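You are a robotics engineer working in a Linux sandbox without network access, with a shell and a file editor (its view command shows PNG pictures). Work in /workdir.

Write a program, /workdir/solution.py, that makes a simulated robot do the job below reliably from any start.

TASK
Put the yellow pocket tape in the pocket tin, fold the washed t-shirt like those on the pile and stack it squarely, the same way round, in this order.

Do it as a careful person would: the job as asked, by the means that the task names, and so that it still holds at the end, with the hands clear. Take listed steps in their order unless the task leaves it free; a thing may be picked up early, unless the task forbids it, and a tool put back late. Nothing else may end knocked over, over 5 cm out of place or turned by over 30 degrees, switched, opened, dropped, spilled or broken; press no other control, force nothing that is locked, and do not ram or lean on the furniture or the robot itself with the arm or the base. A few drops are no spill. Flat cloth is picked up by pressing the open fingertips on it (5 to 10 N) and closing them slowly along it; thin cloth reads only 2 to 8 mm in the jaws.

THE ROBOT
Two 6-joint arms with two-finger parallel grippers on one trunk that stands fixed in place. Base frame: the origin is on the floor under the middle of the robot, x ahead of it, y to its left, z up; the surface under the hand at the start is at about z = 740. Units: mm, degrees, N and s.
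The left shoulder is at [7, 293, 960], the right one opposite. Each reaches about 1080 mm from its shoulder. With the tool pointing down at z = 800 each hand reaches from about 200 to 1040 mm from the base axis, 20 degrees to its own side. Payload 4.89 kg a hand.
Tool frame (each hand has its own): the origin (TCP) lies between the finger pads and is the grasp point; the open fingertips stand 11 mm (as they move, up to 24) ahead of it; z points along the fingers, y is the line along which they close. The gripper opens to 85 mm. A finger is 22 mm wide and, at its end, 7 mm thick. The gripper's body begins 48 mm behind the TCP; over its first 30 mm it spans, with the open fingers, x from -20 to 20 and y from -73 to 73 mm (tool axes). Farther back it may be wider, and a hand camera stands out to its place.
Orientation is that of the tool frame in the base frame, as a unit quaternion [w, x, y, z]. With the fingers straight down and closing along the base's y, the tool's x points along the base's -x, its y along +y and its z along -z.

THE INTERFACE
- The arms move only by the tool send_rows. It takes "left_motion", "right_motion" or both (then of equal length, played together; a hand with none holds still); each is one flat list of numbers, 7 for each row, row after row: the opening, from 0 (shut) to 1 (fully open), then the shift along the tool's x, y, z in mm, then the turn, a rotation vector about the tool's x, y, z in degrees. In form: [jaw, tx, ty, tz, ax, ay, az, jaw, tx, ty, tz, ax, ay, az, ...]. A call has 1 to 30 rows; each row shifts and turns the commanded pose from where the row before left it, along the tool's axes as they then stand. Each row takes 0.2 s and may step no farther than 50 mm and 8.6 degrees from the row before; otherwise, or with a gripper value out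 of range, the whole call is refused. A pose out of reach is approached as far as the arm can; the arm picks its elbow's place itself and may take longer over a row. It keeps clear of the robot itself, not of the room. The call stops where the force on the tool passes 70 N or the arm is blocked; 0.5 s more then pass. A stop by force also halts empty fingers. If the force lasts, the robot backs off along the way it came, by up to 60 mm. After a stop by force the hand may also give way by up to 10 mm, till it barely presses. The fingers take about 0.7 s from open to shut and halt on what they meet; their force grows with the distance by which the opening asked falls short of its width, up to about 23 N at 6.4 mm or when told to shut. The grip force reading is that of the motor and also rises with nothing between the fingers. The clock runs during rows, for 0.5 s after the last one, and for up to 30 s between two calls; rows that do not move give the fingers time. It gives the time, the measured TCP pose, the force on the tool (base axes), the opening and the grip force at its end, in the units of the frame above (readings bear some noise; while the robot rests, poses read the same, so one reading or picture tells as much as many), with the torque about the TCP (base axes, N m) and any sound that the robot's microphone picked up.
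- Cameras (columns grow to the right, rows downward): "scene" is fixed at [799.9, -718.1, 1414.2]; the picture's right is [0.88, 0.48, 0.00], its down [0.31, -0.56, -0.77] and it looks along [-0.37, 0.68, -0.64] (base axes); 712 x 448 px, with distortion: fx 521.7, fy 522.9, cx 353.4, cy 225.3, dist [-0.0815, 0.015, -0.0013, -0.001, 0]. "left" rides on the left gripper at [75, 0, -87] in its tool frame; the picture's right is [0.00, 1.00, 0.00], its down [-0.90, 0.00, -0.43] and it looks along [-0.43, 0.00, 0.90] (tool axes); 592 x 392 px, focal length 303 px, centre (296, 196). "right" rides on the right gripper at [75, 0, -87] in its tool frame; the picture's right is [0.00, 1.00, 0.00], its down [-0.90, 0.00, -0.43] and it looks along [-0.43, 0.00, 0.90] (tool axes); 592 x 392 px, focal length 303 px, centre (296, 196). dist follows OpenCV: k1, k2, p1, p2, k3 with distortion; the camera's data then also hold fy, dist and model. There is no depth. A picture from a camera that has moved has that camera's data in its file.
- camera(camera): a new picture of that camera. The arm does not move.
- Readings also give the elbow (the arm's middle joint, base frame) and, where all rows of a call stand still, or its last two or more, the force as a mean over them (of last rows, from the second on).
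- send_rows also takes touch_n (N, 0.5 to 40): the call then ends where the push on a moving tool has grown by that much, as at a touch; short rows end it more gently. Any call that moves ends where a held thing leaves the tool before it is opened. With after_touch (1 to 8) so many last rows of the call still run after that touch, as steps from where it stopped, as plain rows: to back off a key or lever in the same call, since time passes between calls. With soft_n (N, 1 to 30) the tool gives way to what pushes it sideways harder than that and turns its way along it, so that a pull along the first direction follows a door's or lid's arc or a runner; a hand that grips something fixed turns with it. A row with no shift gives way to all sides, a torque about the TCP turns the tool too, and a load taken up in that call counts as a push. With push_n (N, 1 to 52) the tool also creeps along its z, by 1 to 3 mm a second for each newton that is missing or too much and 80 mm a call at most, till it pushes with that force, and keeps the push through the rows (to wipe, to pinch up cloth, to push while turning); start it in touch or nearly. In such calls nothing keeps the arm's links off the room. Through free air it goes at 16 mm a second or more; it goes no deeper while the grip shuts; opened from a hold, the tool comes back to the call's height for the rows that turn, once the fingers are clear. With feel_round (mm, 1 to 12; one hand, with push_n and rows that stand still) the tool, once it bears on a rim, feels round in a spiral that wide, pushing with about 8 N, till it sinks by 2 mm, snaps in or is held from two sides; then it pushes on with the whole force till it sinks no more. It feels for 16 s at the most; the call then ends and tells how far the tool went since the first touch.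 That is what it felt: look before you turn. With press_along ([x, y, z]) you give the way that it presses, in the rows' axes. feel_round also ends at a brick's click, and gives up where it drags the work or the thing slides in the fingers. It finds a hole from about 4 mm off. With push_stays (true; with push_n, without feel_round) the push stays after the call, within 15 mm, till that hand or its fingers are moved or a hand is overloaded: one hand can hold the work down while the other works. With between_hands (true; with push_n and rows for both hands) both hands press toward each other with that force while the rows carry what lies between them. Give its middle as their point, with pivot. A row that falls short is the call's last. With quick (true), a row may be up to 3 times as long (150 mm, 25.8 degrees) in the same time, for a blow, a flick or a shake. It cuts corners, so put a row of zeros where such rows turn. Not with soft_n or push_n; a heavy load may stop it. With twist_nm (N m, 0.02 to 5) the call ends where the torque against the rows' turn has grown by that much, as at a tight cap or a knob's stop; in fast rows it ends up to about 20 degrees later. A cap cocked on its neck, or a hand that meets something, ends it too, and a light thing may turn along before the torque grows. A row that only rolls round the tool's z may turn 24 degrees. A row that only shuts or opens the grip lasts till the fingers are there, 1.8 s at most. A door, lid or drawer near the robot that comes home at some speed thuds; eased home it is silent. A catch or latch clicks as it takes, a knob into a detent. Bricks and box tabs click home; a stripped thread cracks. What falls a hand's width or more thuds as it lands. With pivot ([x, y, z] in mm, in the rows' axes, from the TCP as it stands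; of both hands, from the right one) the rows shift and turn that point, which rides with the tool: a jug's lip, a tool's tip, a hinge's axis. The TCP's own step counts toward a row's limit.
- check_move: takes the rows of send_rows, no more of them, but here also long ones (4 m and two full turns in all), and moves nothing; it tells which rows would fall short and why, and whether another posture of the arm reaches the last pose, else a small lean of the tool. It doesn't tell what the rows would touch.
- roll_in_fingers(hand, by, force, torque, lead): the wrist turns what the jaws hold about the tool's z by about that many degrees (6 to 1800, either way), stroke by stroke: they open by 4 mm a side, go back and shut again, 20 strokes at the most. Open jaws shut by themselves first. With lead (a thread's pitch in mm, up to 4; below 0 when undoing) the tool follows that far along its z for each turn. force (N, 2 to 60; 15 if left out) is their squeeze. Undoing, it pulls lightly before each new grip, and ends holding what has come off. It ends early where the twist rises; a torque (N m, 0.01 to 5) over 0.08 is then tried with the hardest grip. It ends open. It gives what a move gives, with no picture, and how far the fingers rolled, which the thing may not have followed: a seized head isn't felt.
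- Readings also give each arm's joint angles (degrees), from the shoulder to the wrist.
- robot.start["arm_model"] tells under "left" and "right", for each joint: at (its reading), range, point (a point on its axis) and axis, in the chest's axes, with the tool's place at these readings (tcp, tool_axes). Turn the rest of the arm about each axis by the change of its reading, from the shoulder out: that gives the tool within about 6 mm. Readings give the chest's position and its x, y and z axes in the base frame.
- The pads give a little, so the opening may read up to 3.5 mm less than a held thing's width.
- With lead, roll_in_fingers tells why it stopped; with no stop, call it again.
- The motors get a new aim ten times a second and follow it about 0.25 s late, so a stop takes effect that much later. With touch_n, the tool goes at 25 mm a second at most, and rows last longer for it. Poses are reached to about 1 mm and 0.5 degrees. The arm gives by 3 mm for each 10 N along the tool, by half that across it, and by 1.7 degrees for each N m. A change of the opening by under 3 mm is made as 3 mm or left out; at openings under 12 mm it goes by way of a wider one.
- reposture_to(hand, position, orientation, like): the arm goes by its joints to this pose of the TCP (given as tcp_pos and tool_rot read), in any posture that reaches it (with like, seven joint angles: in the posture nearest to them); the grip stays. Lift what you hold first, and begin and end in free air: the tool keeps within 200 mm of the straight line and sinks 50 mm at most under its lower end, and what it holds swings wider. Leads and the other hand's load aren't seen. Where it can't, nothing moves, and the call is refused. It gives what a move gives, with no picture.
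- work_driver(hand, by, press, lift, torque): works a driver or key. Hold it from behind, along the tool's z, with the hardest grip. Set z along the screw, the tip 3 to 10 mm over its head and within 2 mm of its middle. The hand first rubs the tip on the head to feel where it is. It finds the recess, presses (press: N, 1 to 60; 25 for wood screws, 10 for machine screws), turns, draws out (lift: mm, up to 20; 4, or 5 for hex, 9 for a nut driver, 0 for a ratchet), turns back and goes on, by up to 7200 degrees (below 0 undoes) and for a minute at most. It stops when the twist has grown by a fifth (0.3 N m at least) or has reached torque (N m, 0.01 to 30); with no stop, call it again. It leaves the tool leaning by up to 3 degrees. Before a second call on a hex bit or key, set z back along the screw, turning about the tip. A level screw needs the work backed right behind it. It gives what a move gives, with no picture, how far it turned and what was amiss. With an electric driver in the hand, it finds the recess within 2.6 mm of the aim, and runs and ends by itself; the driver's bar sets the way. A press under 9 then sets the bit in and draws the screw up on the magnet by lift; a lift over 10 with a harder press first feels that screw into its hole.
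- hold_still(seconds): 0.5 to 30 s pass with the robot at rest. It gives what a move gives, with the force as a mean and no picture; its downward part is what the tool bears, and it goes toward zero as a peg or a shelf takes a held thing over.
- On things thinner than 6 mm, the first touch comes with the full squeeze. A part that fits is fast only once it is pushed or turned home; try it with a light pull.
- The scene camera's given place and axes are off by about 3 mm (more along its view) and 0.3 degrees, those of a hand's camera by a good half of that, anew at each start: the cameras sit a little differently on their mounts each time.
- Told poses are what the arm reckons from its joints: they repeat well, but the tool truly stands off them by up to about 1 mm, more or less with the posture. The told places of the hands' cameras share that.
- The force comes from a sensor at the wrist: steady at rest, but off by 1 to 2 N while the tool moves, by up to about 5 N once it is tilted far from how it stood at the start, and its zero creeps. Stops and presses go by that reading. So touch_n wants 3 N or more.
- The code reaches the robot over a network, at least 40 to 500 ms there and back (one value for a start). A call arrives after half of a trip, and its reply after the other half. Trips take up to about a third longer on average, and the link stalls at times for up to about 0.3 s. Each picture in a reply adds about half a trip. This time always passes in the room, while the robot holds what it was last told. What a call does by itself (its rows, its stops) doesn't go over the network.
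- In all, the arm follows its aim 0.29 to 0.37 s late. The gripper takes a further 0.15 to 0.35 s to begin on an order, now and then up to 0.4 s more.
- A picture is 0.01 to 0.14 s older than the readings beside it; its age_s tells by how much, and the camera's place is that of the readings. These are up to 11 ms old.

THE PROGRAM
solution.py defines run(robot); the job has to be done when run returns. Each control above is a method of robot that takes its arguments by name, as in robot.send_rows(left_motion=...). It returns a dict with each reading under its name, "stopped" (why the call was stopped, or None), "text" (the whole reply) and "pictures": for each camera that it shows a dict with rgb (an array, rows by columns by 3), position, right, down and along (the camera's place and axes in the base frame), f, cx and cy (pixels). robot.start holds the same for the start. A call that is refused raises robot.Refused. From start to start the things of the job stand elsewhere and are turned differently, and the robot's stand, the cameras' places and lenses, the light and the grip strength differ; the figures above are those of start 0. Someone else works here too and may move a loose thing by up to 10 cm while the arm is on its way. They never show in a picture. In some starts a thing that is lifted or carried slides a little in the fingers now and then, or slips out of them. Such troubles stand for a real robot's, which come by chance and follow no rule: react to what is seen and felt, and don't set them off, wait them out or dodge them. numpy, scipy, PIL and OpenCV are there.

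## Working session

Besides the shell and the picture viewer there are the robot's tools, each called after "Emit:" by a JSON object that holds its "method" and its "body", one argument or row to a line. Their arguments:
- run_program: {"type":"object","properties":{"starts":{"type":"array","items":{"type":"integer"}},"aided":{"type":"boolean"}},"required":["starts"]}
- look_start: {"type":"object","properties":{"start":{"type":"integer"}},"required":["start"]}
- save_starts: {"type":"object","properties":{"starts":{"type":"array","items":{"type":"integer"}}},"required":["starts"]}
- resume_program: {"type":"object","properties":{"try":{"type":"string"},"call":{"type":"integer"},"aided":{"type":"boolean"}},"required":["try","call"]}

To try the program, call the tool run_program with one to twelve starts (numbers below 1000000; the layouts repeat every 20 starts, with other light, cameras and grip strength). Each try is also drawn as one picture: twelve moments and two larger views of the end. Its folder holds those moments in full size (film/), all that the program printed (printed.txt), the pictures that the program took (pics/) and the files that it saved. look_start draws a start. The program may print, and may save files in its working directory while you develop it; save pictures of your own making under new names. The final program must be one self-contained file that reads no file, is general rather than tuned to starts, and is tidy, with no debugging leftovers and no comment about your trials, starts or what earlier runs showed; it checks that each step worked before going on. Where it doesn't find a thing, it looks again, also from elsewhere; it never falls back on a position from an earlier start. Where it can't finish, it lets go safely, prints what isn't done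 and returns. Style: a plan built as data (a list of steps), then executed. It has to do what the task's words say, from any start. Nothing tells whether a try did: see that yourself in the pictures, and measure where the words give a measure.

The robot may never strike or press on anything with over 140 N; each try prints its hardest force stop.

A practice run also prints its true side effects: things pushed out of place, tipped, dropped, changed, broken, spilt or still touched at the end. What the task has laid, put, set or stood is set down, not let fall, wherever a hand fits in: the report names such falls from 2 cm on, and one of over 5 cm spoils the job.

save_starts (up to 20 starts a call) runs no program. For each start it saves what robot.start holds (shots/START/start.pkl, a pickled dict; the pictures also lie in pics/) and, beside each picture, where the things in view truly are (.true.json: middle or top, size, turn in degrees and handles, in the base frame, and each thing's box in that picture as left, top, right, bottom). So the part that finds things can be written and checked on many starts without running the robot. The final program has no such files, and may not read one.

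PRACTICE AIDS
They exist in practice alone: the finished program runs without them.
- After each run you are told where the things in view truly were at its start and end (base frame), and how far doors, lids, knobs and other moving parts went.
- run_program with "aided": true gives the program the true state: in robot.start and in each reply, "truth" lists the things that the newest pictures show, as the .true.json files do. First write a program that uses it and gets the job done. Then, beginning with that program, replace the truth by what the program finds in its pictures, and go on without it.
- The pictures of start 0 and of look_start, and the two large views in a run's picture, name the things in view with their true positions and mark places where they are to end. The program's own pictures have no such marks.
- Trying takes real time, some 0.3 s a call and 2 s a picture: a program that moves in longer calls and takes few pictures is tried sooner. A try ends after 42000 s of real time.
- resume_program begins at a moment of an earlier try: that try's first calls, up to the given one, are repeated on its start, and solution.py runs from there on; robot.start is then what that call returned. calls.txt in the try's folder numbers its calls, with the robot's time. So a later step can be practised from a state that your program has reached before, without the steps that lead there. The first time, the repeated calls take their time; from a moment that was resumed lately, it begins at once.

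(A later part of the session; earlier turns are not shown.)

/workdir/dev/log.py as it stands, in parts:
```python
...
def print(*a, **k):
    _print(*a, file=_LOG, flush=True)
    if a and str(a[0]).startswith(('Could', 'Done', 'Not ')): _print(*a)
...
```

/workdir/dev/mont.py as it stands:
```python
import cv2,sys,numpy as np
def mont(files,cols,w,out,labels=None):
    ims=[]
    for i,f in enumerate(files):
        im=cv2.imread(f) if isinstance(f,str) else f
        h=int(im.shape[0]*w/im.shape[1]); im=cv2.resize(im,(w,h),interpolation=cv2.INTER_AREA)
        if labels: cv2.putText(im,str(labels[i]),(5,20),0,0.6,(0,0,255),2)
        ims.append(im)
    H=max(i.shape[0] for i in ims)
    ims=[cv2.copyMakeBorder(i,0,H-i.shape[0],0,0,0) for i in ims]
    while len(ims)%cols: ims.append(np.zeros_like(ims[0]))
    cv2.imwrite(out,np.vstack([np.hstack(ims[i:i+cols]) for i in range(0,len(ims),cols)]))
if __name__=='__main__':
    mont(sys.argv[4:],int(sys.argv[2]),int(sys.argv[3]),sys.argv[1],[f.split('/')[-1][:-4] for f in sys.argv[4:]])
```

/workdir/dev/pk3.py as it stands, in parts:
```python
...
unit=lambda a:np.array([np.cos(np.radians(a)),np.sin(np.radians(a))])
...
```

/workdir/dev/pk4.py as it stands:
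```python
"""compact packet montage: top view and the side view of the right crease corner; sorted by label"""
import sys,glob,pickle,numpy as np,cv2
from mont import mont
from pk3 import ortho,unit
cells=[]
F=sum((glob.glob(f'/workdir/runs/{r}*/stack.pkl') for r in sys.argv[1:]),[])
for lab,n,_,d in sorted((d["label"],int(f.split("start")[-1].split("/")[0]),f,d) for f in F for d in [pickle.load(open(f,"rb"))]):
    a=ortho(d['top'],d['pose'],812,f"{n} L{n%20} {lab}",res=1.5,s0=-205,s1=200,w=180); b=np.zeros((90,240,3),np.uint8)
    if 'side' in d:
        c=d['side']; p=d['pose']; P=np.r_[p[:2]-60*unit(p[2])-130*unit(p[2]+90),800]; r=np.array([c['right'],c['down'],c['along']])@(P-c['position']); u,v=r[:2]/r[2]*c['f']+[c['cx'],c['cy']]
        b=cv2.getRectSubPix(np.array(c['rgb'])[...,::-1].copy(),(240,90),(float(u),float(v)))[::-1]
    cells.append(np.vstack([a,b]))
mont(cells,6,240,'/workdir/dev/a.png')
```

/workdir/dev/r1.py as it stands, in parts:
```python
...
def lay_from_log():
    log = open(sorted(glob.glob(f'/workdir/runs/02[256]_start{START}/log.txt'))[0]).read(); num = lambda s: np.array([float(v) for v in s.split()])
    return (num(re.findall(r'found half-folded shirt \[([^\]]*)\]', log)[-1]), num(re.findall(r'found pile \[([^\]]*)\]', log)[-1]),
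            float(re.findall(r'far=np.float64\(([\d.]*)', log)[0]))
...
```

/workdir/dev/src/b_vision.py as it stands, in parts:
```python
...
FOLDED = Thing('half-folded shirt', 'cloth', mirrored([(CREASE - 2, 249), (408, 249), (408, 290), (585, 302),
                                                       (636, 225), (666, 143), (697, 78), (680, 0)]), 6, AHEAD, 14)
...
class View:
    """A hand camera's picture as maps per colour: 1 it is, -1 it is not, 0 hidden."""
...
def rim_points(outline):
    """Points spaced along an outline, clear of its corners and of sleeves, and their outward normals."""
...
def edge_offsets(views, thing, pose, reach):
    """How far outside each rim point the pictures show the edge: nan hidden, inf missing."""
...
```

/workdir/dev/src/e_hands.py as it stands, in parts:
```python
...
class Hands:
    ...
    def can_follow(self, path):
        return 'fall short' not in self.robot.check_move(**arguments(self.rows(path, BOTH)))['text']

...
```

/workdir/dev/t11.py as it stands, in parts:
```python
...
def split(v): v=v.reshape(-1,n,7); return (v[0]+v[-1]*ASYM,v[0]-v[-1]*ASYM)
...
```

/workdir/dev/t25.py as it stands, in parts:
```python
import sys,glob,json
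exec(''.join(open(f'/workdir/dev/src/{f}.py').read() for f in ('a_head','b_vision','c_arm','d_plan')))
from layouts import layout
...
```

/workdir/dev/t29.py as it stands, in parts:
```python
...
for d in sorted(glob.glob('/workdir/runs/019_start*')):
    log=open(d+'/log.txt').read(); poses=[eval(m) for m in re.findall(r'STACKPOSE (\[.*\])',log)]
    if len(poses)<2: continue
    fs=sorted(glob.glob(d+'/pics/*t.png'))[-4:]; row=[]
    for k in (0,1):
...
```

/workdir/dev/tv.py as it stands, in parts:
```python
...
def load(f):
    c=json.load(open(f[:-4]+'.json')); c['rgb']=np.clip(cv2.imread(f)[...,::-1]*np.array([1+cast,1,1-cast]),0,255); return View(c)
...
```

Emit:
{"method": "run_program", "body": {
  "starts": [7045,7065,7085,7049,7069,7089,7050,7070,7090,7057,7077,7097]
}}

```text
start 7045: the program ran to its end; ended at 215 s after 89 calls; force stops 0; side effects: none; picture: runs/032_start7045/film.png
truly, at the start (base frame, mm): yellow pocket tape middle [292.0, 149.0, 753.0], turned 56.0 degrees; pocket tin top [521.0, 225.0, 743.0], turned -98.0 degrees; washed orange crew t-shirt middle [605.0, -190.0, 742.0], its own corners (two of the hem, then the upper outer ends) [[238.0, 59.0, 742.0], [238.0, -439.0, 742.0], [787.0, -552.0, 741.0], [787.0, 172.0, 741.0]], the middle of its top edge [918.0, -190.0, 742.0], 100% lying open; pocket tin middle [521.0, 225.0, 754.0], turned -8.0 degrees
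truly, at the end (base frame, mm): yellow pocket tape middle [522.0, 227.0, 757.0], turned -8.0 degrees; pocket tin top [521.0, 225.0, 743.0], turned -98.0 degrees; washed orange crew t-shirt middle [464.0, -747.0, 811.0], its own corners (two of the hem, then the upper outer ends) [[621.0, -731.0, 809.0], [600.0, -812.0, 800.0], [510.0, -710.0, 800.0], [498.0, -815.0, 816.0]], the middle of its top edge [637.0, -786.0, 800.0], 28% lying open; folded orange crew t-shirt middle [485.0, -741.0, 789.0], turned -106.0 degrees; folded orange crew t-shirt middle [492.0, -748.0, 769.0], turned -104.0 degrees; folded orange crew t-shirt middle [497.0, -747.0, 749.0], turned -106.0 degrees; pocket tin middle [521.0, 225.0, 754.0], turned -8.0 degrees
Done.

start 7065: the program ran to its end; ended at 225 s after 89 calls; force stops 0; side effects: none; picture: runs/032_start7065/film.png
truly, at the start (base frame, mm): yellow pocket tape middle [292.0, 149.0, 753.0], turned 56.0 degrees; pocket tin top [521.0, 225.0, 743.0], turned -98.0 degrees; washed orange crew t-shirt middle [605.0, -190.0, 742.0], its own corners (two of the hem, then the upper outer ends) [[238.0, 59.0, 742.0], [238.0, -439.0, 742.0], [787.0, -552.0, 741.0], [787.0, 172.0, 741.0]], the middle of its top edge [918.0, -190.0, 742.0], 100% lying open; pocket tin middle [521.0, 225.0, 754.0], turned -8.0 degrees
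truly, at the end (base frame, mm): yellow pocket tape middle [522.0, 226.0, 757.0], turned -8.0 degrees; pocket tin top [521.0, 225.0, 743.0], turned -98.0 degrees; washed orange crew t-shirt middle [483.0, -738.0, 812.0], its own corners (two of the hem, then the upper outer ends) [[634.0, -741.0, 800.0], [624.0, -809.0, 800.0], [542.0, -704.0, 800.0], [527.0, -792.0, 811.0]], the middle of its top edge [653.0, -767.0, 800.0], 27% lying open; folded orange crew t-shirt middle [486.0, -739.0, 789.0], turned -104.0 degrees; folded orange crew t-shirt middle [493.0, -745.0, 769.0], turned -103.0 degrees; folded orange crew t-shirt middle [497.0, -746.0, 749.0], turned -105.0 degrees; pocket tin middle [521.0, 225.0, 754.0], turned -8.0 degrees
Done.

start 7085: the program ran to its end; ended at 245 s after 91 calls; force stops 0; side effects: none; picture: runs/032_start7085/film.png
truly, at the start (base frame, mm): yellow pocket tape middle [292.0, 149.0, 753.0], turned 56.0 degrees; pocket tin top [521.0, 225.0, 743.0], turned -98.0 degrees; washed orange crew t-shirt middle [605.0, -190.0, 742.0], its own corners (two of the hem, then the upper outer ends) [[238.0, 59.0, 742.0], [238.0, -439.0, 742.0], [787.0, -552.0, 741.0], [787.0, 172.0, 741.0]], the middle of its top edge [918.0, -190.0, 742.0], 100% lying open; pocket tin middle [521.0, 225.0, 754.0], turned -8.0 degrees
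truly, at the end (base frame, mm): yellow pocket tape middle [522.0, 225.0, 757.0], turned -8.0 degrees; pocket tin top [521.0, 225.0, 743.0], turned -98.0 degrees; washed orange crew t-shirt middle [471.0, -741.0, 813.0], its own corners (two of the hem, then the upper outer ends) [[622.0, -746.0, 800.0], [601.0, -831.0, 800.0], [517.0, -717.0, 800.0], [520.0, -813.0, 811.0]], the middle of its top edge [648.0, -771.0, 800.0], 28% lying open; folded orange crew t-shirt middle [486.0, -741.0, 789.0], turned -105.0 degrees; folded orange crew t-shirt middle [493.0, -747.0, 769.0], turned -103.0 degrees; folded orange crew t-shirt middle [496.0, -748.0, 749.0], turned -105.0 degrees; pocket tin middle [521.0, 225.0, 754.0], turned -8.0 degrees
Done.

start 7049: the program ran to its end; ended at 222 s after 89 calls; force stops 0; side effects: none; picture: runs/032_start7049/film.png
truly, at the start (base frame, mm): yellow pocket tape middle [428.0, 325.0, 753.0], turned -164.0 degrees; pocket tin top [513.0, 186.0, 743.0], turned -107.0 degrees; washed orange crew t-shirt middle [705.0, -140.0, 742.0], its own corners (two of the hem, then the upper outer ends) [[338.0, 109.0, 742.0], [338.0, -389.0, 742.0], [887.0, -502.0, 741.0], [887.0, 222.0, 741.0]], the middle of its top edge [1018.0, -140.0, 742.0], 100% lying open; pocket tin middle [513.0, 186.0, 754.0], turned -17.0 degrees
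truly, at the end (base frame, mm): yellow pocket tape middle [515.0, 184.0, 757.0], turned -107.0 degrees; pocket tin top [513.0, 186.0, 743.0], turned -107.0 degrees; washed orange crew t-shirt middle [550.0, -676.0, 810.0], its own corners (two of the hem, then the upper outer ends) [[706.0, -644.0, 800.0], [712.0, -745.0, 800.0], [590.0, -635.0, 800.0], [590.0, -734.0, 808.0]], the middle of its top edge [724.0, -687.0, 804.0], 28% lying open; folded orange crew t-shirt middle [564.0, -670.0, 789.0], turned -97.0 degrees; folded orange crew t-shirt middle [573.0, -684.0, 769.0], turned -96.0 degrees; folded orange crew t-shirt middle [578.0, -682.0, 749.0], turned -99.0 degrees; pocket tin middle [513.0, 186.0, 754.0], turned -17.0 degrees
Done.

start 7069: the program ran to its end; ended at 253 s after 89 calls; force stops 0; side effects: none; picture: runs/032_start7069/film.png
truly, at the start (base frame, mm): yellow pocket tape middle [428.0, 325.0, 753.0], turned -164.0 degrees; pocket tin top [513.0, 186.0, 743.0], turned -107.0 degrees; washed orange crew t-shirt middle [705.0, -140.0, 742.0], its own corners (two of the hem, then the upper outer ends) [[338.0, 109.0, 742.0], [338.0, -389.0, 742.0], [887.0, -502.0, 741.0], [887.0, 222.0, 741.0]], the middle of its top edge [1018.0, -140.0, 742.0], 100% lying open; pocket tin middle [513.0, 186.0, 754.0], turned -17.0 degrees
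truly, at the end (base frame, mm): yellow pocket tape middle [511.0, 184.0, 757.0], turned -107.0 degrees; pocket tin top [513.0, 186.0, 743.0], turned -107.0 degrees; washed orange crew t-shirt middle [551.0, -677.0, 812.0], its own corners (two of the hem, then the upper outer ends) [[702.0, -658.0, 800.0], [705.0, -717.0, 800.0], [596.0, -626.0, 800.0], [607.0, -720.0, 812.0]], the middle of its top edge [722.0, -687.0, 800.0], 26% lying open; folded orange crew t-shirt middle [557.0, -671.0, 789.0], turned -97.0 degrees; folded orange crew t-shirt middle [566.0, -684.0, 769.0], turned -96.0 degrees; folded orange crew t-shirt middle [571.0, -684.0, 749.0], turned -98.0 degrees; pocket tin middle [513.0, 186.0, 754.0], turned -17.0 degrees
Done.

start 7089: the program ran to its end; ended at 273 s after 101 calls; force stops 0; side effects: none; picture: runs/032_start7089/film.png
truly, at the start (base frame, mm): yellow pocket tape middle [428.0, 325.0, 753.0], turned -164.0 degrees; pocket tin top [513.0, 186.0, 743.0], turned -107.0 degrees; washed orange crew t-shirt middle [705.0, -140.0, 742.0], its own corners (two of the hem, then the upper outer ends) [[338.0, 109.0, 742.0], [338.0, -389.0, 742.0], [887.0, -502.0, 741.0], [887.0, 222.0, 741.0]], the middle of its top edge [1018.0, -140.0, 742.0], 100% lying open; pocket tin middle [513.0, 186.0, 754.0], turned -17.0 degrees
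truly, at the end (base frame, mm): yellow pocket tape middle [509.0, 188.0, 757.0], turned -107.0 degrees; pocket tin top [513.0, 186.0, 743.0], turned -107.0 degrees; washed orange crew t-shirt middle [540.0, -667.0, 810.0], its own corners (two of the hem, then the upper outer ends) [[693.0, -651.0, 800.0], [669.0, -704.0, 800.0], [591.0, -630.0, 800.0], [604.0, -729.0, 808.0]], the middle of its top edge [722.0, -674.0, 800.0], 28% lying open; folded orange crew t-shirt middle [556.0, -665.0, 789.0], turned -98.0 degrees; folded orange crew t-shirt middle [565.0, -679.0, 769.0], turned -96.0 degrees; folded orange crew t-shirt middle [571.0, -679.0, 749.0], turned -99.0 degrees; pocket tin middle [513.0, 186.0, 754.0], turned -17.0 degrees
Could not put the tape in the tin: stopped in row 5 (left hand): the held thing left the tool; the commanded pose is now the measured one.
Done.

start 7050: the program ran to its end; ended at 234 s after 89 calls; force stops 0; side effects: none; picture: runs/032_start7050/film.png
truly, at the start (base frame, mm): yellow pocket tape middle [383.0, 127.0, 753.0], turned -125.0 degrees; pocket tin top [539.0, 259.0, 743.0], turned -118.0 degrees; washed orange crew t-shirt middle [655.0, -240.0, 742.0], its own corners (two of the hem, then the upper outer ends) [[288.0, 9.0, 742.0], [288.0, -489.0, 742.0], [837.0, -602.0, 741.0], [837.0, 122.0, 741.0]], the middle of its top edge [968.0, -240.0, 742.0], 100% lying open; pocket tin middle [539.0, 259.0, 754.0], turned -28.0 degrees
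truly, at the end (base frame, mm): yellow pocket tape middle [540.0, 263.0, 757.0], turned 152.0 degrees; pocket tin top [539.0, 259.0, 743.0], turned -118.0 degrees; washed orange crew t-shirt middle [524.0, -811.0, 809.0], its own corners (two of the hem, then the upper outer ends) [[673.0, -795.0, 800.0], [670.0, -885.0, 800.0], [580.0, -767.0, 800.0], [578.0, -863.0, 807.0]], the middle of its top edge [705.0, -837.0, 800.0], 29% lying open; folded orange crew t-shirt middle [545.0, -803.0, 789.0], turned -100.0 degrees; pocket tin middle [539.0, 259.0, 754.0], turned -28.0 degrees; folded orange crew t-shirt middle [554.0, -815.0, 769.0], turned -99.0 degrees; folded orange crew t-shirt middle [559.0, -815.0, 749.0], turned -101.0 degrees
Done.

start 7070: the program ran to its end; ended at 228 s after 89 calls; force stops 0; side effects: none; picture: runs/032_start7070/film.png
truly, at the start (base frame, mm): yellow pocket tape middle [383.0, 127.0, 753.0], turned -125.0 degrees; pocket tin top [539.0, 259.0, 743.0], turned -118.0 degrees; washed orange crew t-shirt middle [655.0, -240.0, 742.0], its own corners (two of the hem, then the upper outer ends) [[288.0, 9.0, 742.0], [288.0, -489.0, 742.0], [837.0, -602.0, 741.0], [837.0, 122.0, 741.0]], the middle of its top edge [968.0, -240.0, 742.0], 100% lying open; pocket tin middle [539.0, 259.0, 754.0], turned -28.0 degrees
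truly, at the end (base frame, mm): yellow pocket tape middle [539.0, 259.0, 757.0], turned 152.0 degrees; pocket tin top [539.0, 259.0, 743.0], turned -118.0 degrees; washed orange crew t-shirt middle [540.0, -806.0, 811.0], its own corners (two of the hem, then the upper outer ends) [[685.0, -802.0, 800.0], [689.0, -854.0, 800.0], [598.0, -758.0, 800.0], [595.0, -847.0, 815.0]], the middle of its top edge [716.0, -821.0, 800.0], 27% lying open; folded orange crew t-shirt middle [546.0, -803.0, 789.0], turned -101.0 degrees; pocket tin middle [539.0, 259.0, 754.0], turned -28.0 degrees; folded orange crew t-shirt middle [554.0, -814.0, 769.0], turned -100.0 degrees; folded orange crew t-shirt middle [559.0, -814.0, 749.0], turned -101.0 degrees
Done.

start 7090: the program ran to its end; ended at 243 s after 91 calls; force stops 0; side effects: none; picture: runs/032_start7090/film.png
truly, at the start (base frame, mm): yellow pocket tape middle [383.0, 127.0, 753.0], turned -125.0 degrees; pocket tin top [539.0, 259.0, 743.0], turned -118.0 degrees; washed orange crew t-shirt middle [655.0, -240.0, 742.0], its own corners (two of the hem, then the upper outer ends) [[288.0, 9.0, 742.0], [288.0, -489.0, 742.0], [837.0, -602.0, 741.0], [837.0, 122.0, 741.0]], the middle of its top edge [968.0, -240.0, 742.0], 100% lying open; pocket tin middle [539.0, 259.0, 754.0], turned -28.0 degrees
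truly, at the end (base frame, mm): yellow pocket tape middle [540.0, 257.0, 757.0], turned 152.0 degrees; pocket tin top [539.0, 259.0, 743.0], turned -118.0 degrees; washed orange crew t-shirt middle [532.0, -807.0, 811.0], its own corners (two of the hem, then the upper outer ends) [[674.0, -803.0, 800.0], [676.0, -874.0, 800.0], [593.0, -778.0, 800.0], [578.0, -869.0, 819.0]], the middle of its top edge [712.0, -827.0, 800.0], 28% lying open; folded orange crew t-shirt middle [543.0, -801.0, 789.0], turned -101.0 degrees; folded orange crew t-shirt middle [551.0, -811.0, 769.0], turned -100.0 degrees; pocket tin middle [539.0, 259.0, 754.0], turned -28.0 degrees; folded orange crew t-shirt middle [555.0, -812.0, 749.0], turned -102.0 degrees
Done.

start 7057: the program ran to its end; ended at 248 s after 89 calls; force stops 0; side effects: none; picture: runs/032_start7057/film.png
truly, at the start (base frame, mm): yellow pocket tape middle [382.0, 8.0, 753.0], turned 95.0 degrees; pocket tin top [550.0, 147.0, 743.0], turned -81.0 degrees; washed orange crew t-shirt middle [705.0, -340.0, 742.0], its own corners (two of the hem, then the upper outer ends) [[338.0, -91.0, 742.0], [338.0, -589.0, 742.0], [887.0, -702.0, 741.0], [887.0, 22.0, 741.0]], the middle of its top edge [1018.0, -340.0, 742.0], 100% lying open; pocket tin middle [550.0, 147.0, 754.0], turned 9.0 degrees
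truly, at the end (base frame, mm): yellow pocket tape middle [552.0, 148.0, 757.0], turned 9.0 degrees; pocket tin top [550.0, 147.0, 743.0], turned -81.0 degrees; washed orange crew t-shirt middle [638.0, -915.0, 811.0], its own corners (two of the hem, then the upper outer ends) [[804.0, -902.0, 800.0], [776.0, -982.0, 800.0], [682.0, -875.0, 799.0], [670.0, -979.0, 813.0]], the middle of its top edge [811.0, -950.0, 801.0], 27% lying open; pocket tin middle [550.0, 147.0, 754.0], turned 9.0 degrees; folded orange crew t-shirt middle [650.0, -914.0, 789.0], turned -103.0 degrees; folded orange crew t-shirt middle [657.0, -923.0, 769.0], turned -102.0 degrees; folded orange crew t-shirt middle [663.0, -922.0, 749.0], turned -104.0 degrees
Done.

start 7077: the program ran to its end; ended at 217 s after 89 calls; force stops 0; side effects: none; picture: runs/032_start7077/film.png
truly, at the start (base frame, mm): yellow pocket tape middle [382.0, 8.0, 753.0], turned 95.0 degrees; pocket tin top [550.0, 147.0, 743.0], turned -81.0 degrees; washed orange crew t-shirt middle [705.0, -340.0, 742.0], its own corners (two of the hem, then the upper outer ends) [[338.0, -91.0, 742.0], [338.0, -589.0, 742.0], [887.0, -702.0, 741.0], [887.0, 22.0, 741.0]], the middle of its top edge [1018.0, -340.0, 742.0], 100% lying open; pocket tin middle [550.0, 147.0, 754.0], turned 9.0 degrees
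truly, at the end (base frame, mm): yellow pocket tape middle [550.0, 145.0, 757.0], turned 9.0 degrees; pocket tin top [550.0, 147.0, 743.0], turned -81.0 degrees; washed orange crew t-shirt middle [644.0, -919.0, 814.0], its own corners (two of the hem, then the upper outer ends) [[784.0, -913.0, 800.0], [797.0, -986.0, 800.0], [692.0, -873.0, 800.0], [689.0, -931.0, 815.0]], the middle of its top edge [812.0, -951.0, 800.0], 25% lying open; pocket tin middle [550.0, 147.0, 754.0], turned 9.0 degrees; folded orange crew t-shirt middle [650.0, -914.0, 789.0], turned -103.0 degrees; folded orange crew t-shirt middle [657.0, -923.0, 769.0], turned -102.0 degrees; folded orange crew t-shirt middle [662.0, -923.0, 749.0], turned -103.0 degrees
Done.

start 7097: the program ran to its end; ended at 249 s after 91 calls; force stops 0; side effects: none; picture: runs/032_start7097/film.png
truly, at the start (base frame, mm): yellow pocket tape middle [382.0, 9.0, 753.0], turned 95.0 degrees; pocket tin top [550.0, 147.0, 743.0], turned -81.0 degrees; washed orange crew t-shirt middle [705.0, -340.0, 742.0], its own corners (two of the hem, then the upper outer ends) [[338.0, -91.0, 742.0], [338.0, -589.0, 742.0], [888.0, -702.0, 741.0], [887.0, 22.0, 741.0]], the middle of its top edge [1019.0, -340.0, 742.0], 100% lying open; pocket tin middle [550.0, 147.0, 754.0], turned 9.0 degrees
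truly, at the end (base frame, mm): yellow pocket tape middle [550.0, 146.0, 757.0], turned 8.0 degrees; pocket tin top [550.0, 147.0, 743.0], turned -81.0 degrees; washed orange crew t-shirt middle [634.0, -921.0, 811.0], its own corners (two of the hem, then the upper outer ends) [[783.0, -916.0, 800.0], [775.0, -984.0, 800.0], [683.0, -875.0, 800.0], [677.0, -983.0, 812.0]], the middle of its top edge [809.0, -959.0, 800.0], 27% lying open; pocket tin middle [550.0, 147.0, 754.0], turned 9.0 degrees; folded orange crew t-shirt middle [645.0, -916.0, 789.0], turned -103.0 degrees; folded orange crew t-shirt middle [652.0, -926.0, 769.0], turned -102.0 degrees; folded orange crew t-shirt middle [658.0, -924.0, 749.0], turned -104.0 degrees
Done.
```

```bash
cd /workdir/dev; OMP_NUM_THREADS=1 python pk4.py 032
```

```text
(no output)
```

View /workdir/dev/a.png

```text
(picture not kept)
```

```bash
cd /workdir/dev; cat > t30.py <<'E'
import sys,glob,pickle,numpy as np,cv2
from mont import mont
from pk3 import unit
def view(c,p,target,f=520,size=(280,260)):
    """virtual camera at the same place, aimed at target (pile frame), up = +s"""
    e=np.array(c['position']); T=np.r_[p[:2]+target[0]*unit(p[2])+target[1]*unit(p[2]+90),800+target[2]]
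    z=(T-e)/np.linalg.norm(T-e); x=np.cross(z,np.r_[unit(p[2]),0]); x/=np.linalg.norm(x); y=np.cross(z,x)
    u,v=np.meshgrid(np.arange(size[0])-size[0]/2,np.arange(size[1])-size[1]/2)
    r=(u[...,None]*x+v[...,None]*y+f*z)@np.array([c['right'],c['down'],c['along']]).T
    uv=np.float32(r[...,:2]/r[...,2:]*c['f']+[c['cx']-.5,c['cy']-.5])
    return cv2.remap(np.array(c['rgb'])[...,::-1].copy(),uv[...,0],uv[...,1],cv2.INTER_CUBIC)
if __name__=='__main__':
    cells=[]
    for n in sys.argv[1:]:
        p,S=pickle.load(open(glob.glob(f'/workdir/runs/*_start{n}/stops.pkl')[-1],'rb'))
        for st,c in S:
            im=view(c,p,{2:(-160,60,200),3:(-160,-110,60),4:(-160,-110,50),4.5:(-160,-120,30),6:(-160,-60,20)}[st],f=330,size=(280,220))
            cv2.putText(im,f'{n} {st}',(3,14),0,.5,(255,255,255)); cells.append(im)
    mont(cells,5,280,'/workdir/dev/b.png')
E
python t30.py 7089 7090 7050 7085 7097 7057
```

```text
(no output)
```

View /workdir/dev/b.png

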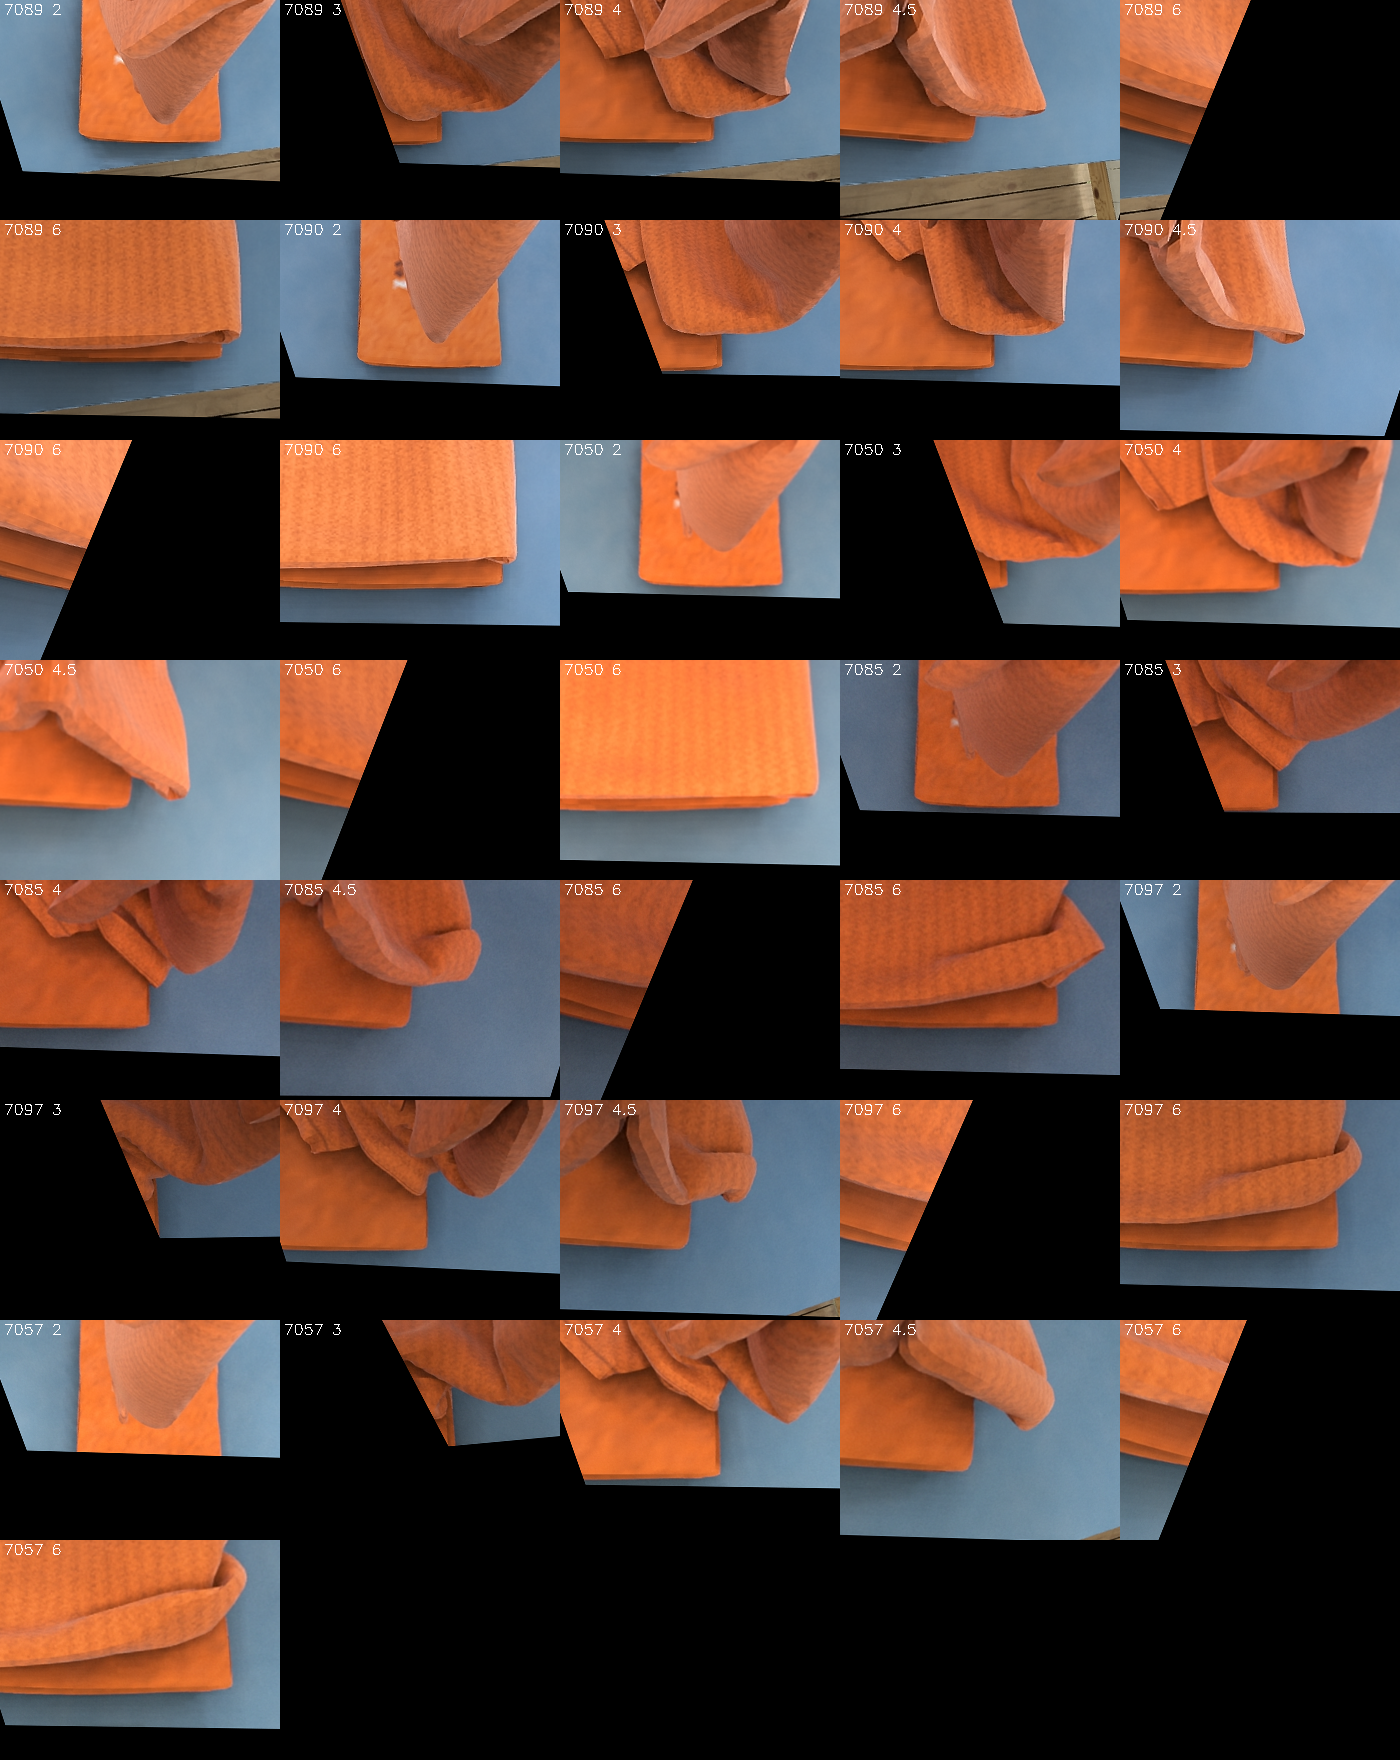

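```bash
cd /workdir/dev; cat > faults.py <<'E'
FAULT=dict(zip((3001,3011,3012,3014,3019,3003,3002,3005,3013,3008,3009),'00000011123'))
FAULT.update(zip((4000,4005,4006,4009,4013,4015,4024,4025,4029,4030,4033,4036,4042,4045,4047,4049,4053,4057,4060,4065,4068,4069,4073,4078),'032210130230001203000320'))
FAULT.update(zip((7005,7008,7009,7010,7013,7017,7025,7026,7029,7030,7033,7037),'321003000300'))
FAULT.update(zip((7085,7089,7090,7097,7045,7049,7050,7057,7065,7069,7070,7077),'300330030303'))
E
cat > t31.py <<'E'
import sys,re,glob,json
exec(''.join(open(f'/workdir/dev/src/{f}.py').read() for f in ('a_head','b_vision')))
from faults import FAULT
num=lambda s:np.array([float(v) for v in s.split()]); R=[]
def load(f):
    c=json.load(open(f[:-3]+'json')); c['rgb']=cv2.imread(f)[...,::-1]; return c
def halfpic(d):
    calls=open(d+'/calls.txt').read().split('\n'); k=[int(l.split()[0]) for l in calls if 'check_move' in l][-1]
    return sorted(f for f in glob.glob(d+'/pics/*t.png') if int(f.split('/')[-1][:3])<k)[-1]
if __name__=='__main__':
  for n,r in FAULT.items():
    d=[d for d in sorted(glob.glob(f'/workdir/runs/*_start{n}'))][0]; log=open(d+'/log.txt').read()
    sh=num(re.findall(r'found half-folded shirt \[([^\]]*)\]',log)[-1]); v=View(load(halfpic(d)))
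    o=edge_offsets([v],FOLDED,sh,20); P,N=rim_points(FOLDED.outline); ok=np.isfinite(o)
    m=lambda sel:np.median(o[sel&ok]) if (sel&ok).any() else np.nan
    cr=N[:,0]<-.9; top=(N[:,0]>.5)&(np.abs(P[:,1])<150)
    cR,cL,tR,tL=m(cr&(P[:,1]<-60)),m(cr&(P[:,1]>60)),m(top&(P[:,1]<0)),m(top&(P[:,1]>0))
    R.append((cR+(tR+tL)/2,f"{n} L{n%20:<2} f{r} lenR {cR+(tR+tL)/2:5.1f} lenL {cL+(tR+tL)/2:5.1f} cR {cR:5.1f} cL {cL:5.1f} tR {tR:5.1f} tL {tL:5.1f} head {sh[2]:.0f}"))
  for _,l in sorted(R): print(l)
E
OMP_NUM_THREADS=1 python t31.py
```

```text
4013 L13 f1 lenR  -2.1 lenL  -2.9 cR  -0.2 cL  -1.0 tR  -2.0 tL  -1.8 head -88
3001 L1  f0 lenR   nan lenL   nan cR   nan cL   nan tR   nan tL   nan head -80
3011 L11 f0 lenR   nan lenL   nan cR   nan cL   nan tR   nan tL   nan head -88
3012 L12 f0 lenR   nan lenL   nan cR   nan cL   nan tR   nan tL   nan head 8
3014 L14 f0 lenR   3.8 lenL   3.5 cR   1.8 cL   1.5 tR   2.2 tL   1.8 head -104
3019 L19 f0 lenR   nan lenL   nan cR   nan cL   nan tR   nan tL   nan head 8
3003 L3  f0 lenR   nan lenL   nan cR   nan cL   nan tR   nan tL   nan head -8
3002 L2  f1 lenR   nan lenL   nan cR   nan cL   nan tR   nan tL   nan head -96
3005 L5  f1 lenR   nan lenL   nan cR   nan cL   nan tR   nan tL   nan head -88
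3013 L13 f1 lenR   nan lenL   nan cR   nan cL   nan tR   nan tL   nan head -88
3008 L8  f2 lenR   nan lenL   nan cR   nan cL   nan tR   nan tL   nan head -104
4042 L2  f0 lenR  -3.5 lenL  -1.5 cR  -2.5 cL  -0.5 tR  -1.8 tL  -0.2 head -97
4049 L9  f2 lenR  -1.9 lenL  -2.4 cR   0.0 cL  -0.5 tR  -2.0 tL  -1.8 head -97
7049 L9  f0 lenR  -1.4 lenL  -3.1 cR   0.2 cL  -1.5 tR  -1.5 tL  -1.8 head -96
7070 L10 f0 lenR  -0.1 lenL   0.9 cR   0.5 cL   1.5 tR  -1.0 tL  -0.2 head -89
4053 L13 f0 lenR   0.2 lenL   0.2 cR   0.5 cL   0.5 tR  -0.2 tL  -0.2 head -88
4045 L5  f0 lenR   2.9 lenL   2.6 cR   1.2 cL   1.0 tR   0.8 tL   2.5 head -96
3009 L9  f3 lenR   3.5 lenL   3.5 cR   1.0 cL   1.0 tR   2.5 tL   2.5 head -88
4000 L0  f0 lenR   nan lenL   nan cR   nan cL   nan tR   nan tL   nan head 23
4005 L5  f3 lenR   nan lenL   nan cR   nan cL   nan tR   nan tL   nan head -96
4069 L9  f3 lenR  -1.5 lenL  -1.5 cR  -0.5 cL  -0.5 tR  -1.0 tL  -1.0 head -88
4006 L6  f2 lenR  -1.4 lenL  -1.6 cR   0.0 cL  -0.2 tR  -1.5 tL  -1.2 head -96
7077 L17 f3 lenR   0.1 lenL  -0.1 cR   0.8 cL   0.5 tR  -0.5 tL  -0.8 head -88
7097 L17 f3 lenR   0.1 lenL   2.1 cR  -0.5 cL   1.5 tR   0.2 tL   1.0 head -89
7057 L17 f3 lenR   0.4 lenL  -0.6 cR   1.5 cL   0.5 tR  -1.0 tL  -1.2 head -88
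7030 L10 f3 lenR   0.5 lenL   1.5 cR   0.5 cL   1.5 tR  -1.0 tL   1.0 head -88
4029 L9  f0 lenR   0.8 lenL   0.8 cR   0.5 cL   0.5 tR  -0.2 tL   0.8 head -88
7065 L5  f0 lenR   1.2 lenL   1.2 cR   0.5 cL   0.5 tR   0.0 tL   1.5 head -88
7009 L9  f1 lenR   1.5 lenL   1.2 cR   1.5 cL   1.2 tR   0.0 tL   0.0 head -80
7069 L9  f3 lenR   1.6 lenL   0.9 cR   2.2 cL   1.5 tR   0.0 tL  -1.2 head -88
4015 L15 f0 lenR   1.8 lenL   1.2 cR   1.2 cL   0.8 tR   0.5 tL   0.5 head -80
7090 L10 f0 lenR   2.5 lenL   1.5 cR   1.5 cL   0.5 tR   1.2 tL   0.8 head -88
4025 L5  f3 lenR   3.2 lenL   2.8 cR   2.0 cL   1.5 tR   1.8 tL   0.8 head -88
4009 L9  f2 lenR   3.4 lenL   3.4 cR   1.0 cL   1.0 tR   2.2 tL   2.5 head -96
4024 L4  f1 lenR   nan lenL   nan cR   nan cL   nan tR   nan tL   nan head 15
4047 L7  f1 lenR   3.5 lenL   2.0 cR   3.0 cL   1.5 tR   1.0 tL   0.0 head -79
7010 L10 f0 lenR   3.6 lenL   4.6 cR   1.8 cL   2.8 tR   1.8 tL   2.0 head -88
4078 L18 f0 lenR   4.2 lenL   4.5 cR   1.2 cL   1.5 tR   3.0 tL   3.0 head -88
4036 L16 f0 lenR   5.9 lenL   5.9 cR   2.5 cL   2.5 tR   3.8 tL   3.0 head -80
4030 L10 f2 lenR   6.2 lenL   5.8 cR   3.0 cL   2.5 tR   3.5 tL   3.0 head -96
4033 L13 f3 lenR   nan lenL   nan cR   nan cL   nan tR   nan tL   nan head -89
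4057 L17 f3 lenR   nan lenL   nan cR   nan cL   nan tR   nan tL   nan head -88
4060 L0  f0 lenR   nan lenL   nan cR   nan cL   nan tR   nan tL   nan head 23
4065 L5  f0 lenR   nan lenL   nan cR   nan cL   nan tR   nan tL   nan head -88
4068 L8  f0 lenR   nan lenL   nan cR   nan cL   nan tR   nan tL   nan head -95
4073 L13 f2 lenR   nan lenL   nan cR   nan cL   nan tR   nan tL   nan head -89
7005 L5  f3 lenR   nan lenL   nan cR   nan cL   nan tR   nan tL   nan head -88
7008 L8  f2 lenR   nan lenL   1.9 cR   nan cL   2.0 tR  -0.5 tL   0.2 head -104
7013 L13 f0 lenR   nan lenL   nan cR   nan cL   nan tR   nan tL   nan head -87
7017 L17 f3 lenR   nan lenL   nan cR   nan cL   nan tR   nan tL   nan head -80
7025 L5  f0 lenR   nan lenL   nan cR   nan cL   nan tR   nan tL   nan head -88
7029 L9  f0 lenR   3.0 lenL   2.5 cR   2.0 cL   1.5 tR   1.0 tL   1.0 head -96
7026 L6  f0 lenR   3.5 lenL   3.2 cR   1.8 cL   1.5 tR   2.0 tL   1.5 head -96
7033 L13 f0 lenR   5.5 lenL   6.5 cR   2.5 cL   3.5 tR   3.0 tL   3.0 head -88
7037 L17 f0 lenR   nan lenL   nan cR   nan cL   nan tR   nan tL   nan head -88
7050 L10 f0 lenR   3.6 lenL   3.6 cR   2.0 cL   2.0 tR   1.5 tL   1.8 head -96
7085 L5  f3 lenR   3.9 lenL   3.4 cR   2.5 cL   2.0 tR   1.8 tL   1.0 head -88
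7089 L9  f0 lenR   nan lenL   nan cR   nan cL   nan tR   nan tL   nan head -88
7045 L5  f3 lenR   3.4 lenL   2.1 cR   3.2 cL   2.0 tR   0.0 tL   0.2 head -88
```

```bash
cd /workdir/dev; cat > t32.py <<'E'
import sys,glob,pickle,numpy as np,cv2
from mont import mont
from t30 import view
from faults import FAULT
cells=[]
for n in sorted(sys.argv[1:],key=lambda n:FAULT.get(int(n),'9')):
    p,S=pickle.load(open(glob.glob(f'/workdir/runs/*_start{n}/stops.pkl')[-1],'rb')); c=S[0][1]
    im=cv2.resize(np.array(c['rgb'])[60:330,250:592,::-1],(240,190),interpolation=cv2.INTER_AREA)
    cv2.putText(im,f'{n} f{FAULT.get(int(n),"?")}',(3,14),0,.5,(255,255,255)); cells.append(im)
mont(cells,6,240,'/workdir/dev/b.png')
E
python t32.py 7085 7089 7090 7097 7045 7049 7050 7057 7065 7069 7070 7077
python - <<'E'
import pickle,glob,numpy as np,cv2
a=[np.array(pickle.load(open(glob.glob(f'/workdir/runs/*_start{n}/stops.pkl')[-1],'rb'))[1][0][1]['rgb'])[...,::-1] for n in (7089,7097)]
b=cv2.imread('/workdir/dev/b.png'); a=np.hstack(a); a=np.hstack([a,np.zeros((392,b.shape[1]-a.shape[1],3),np.uint8)]); cv2.imwrite('/workdir/dev/b.png',np.vstack([b,a]))
E
```

```text
(no output)
```

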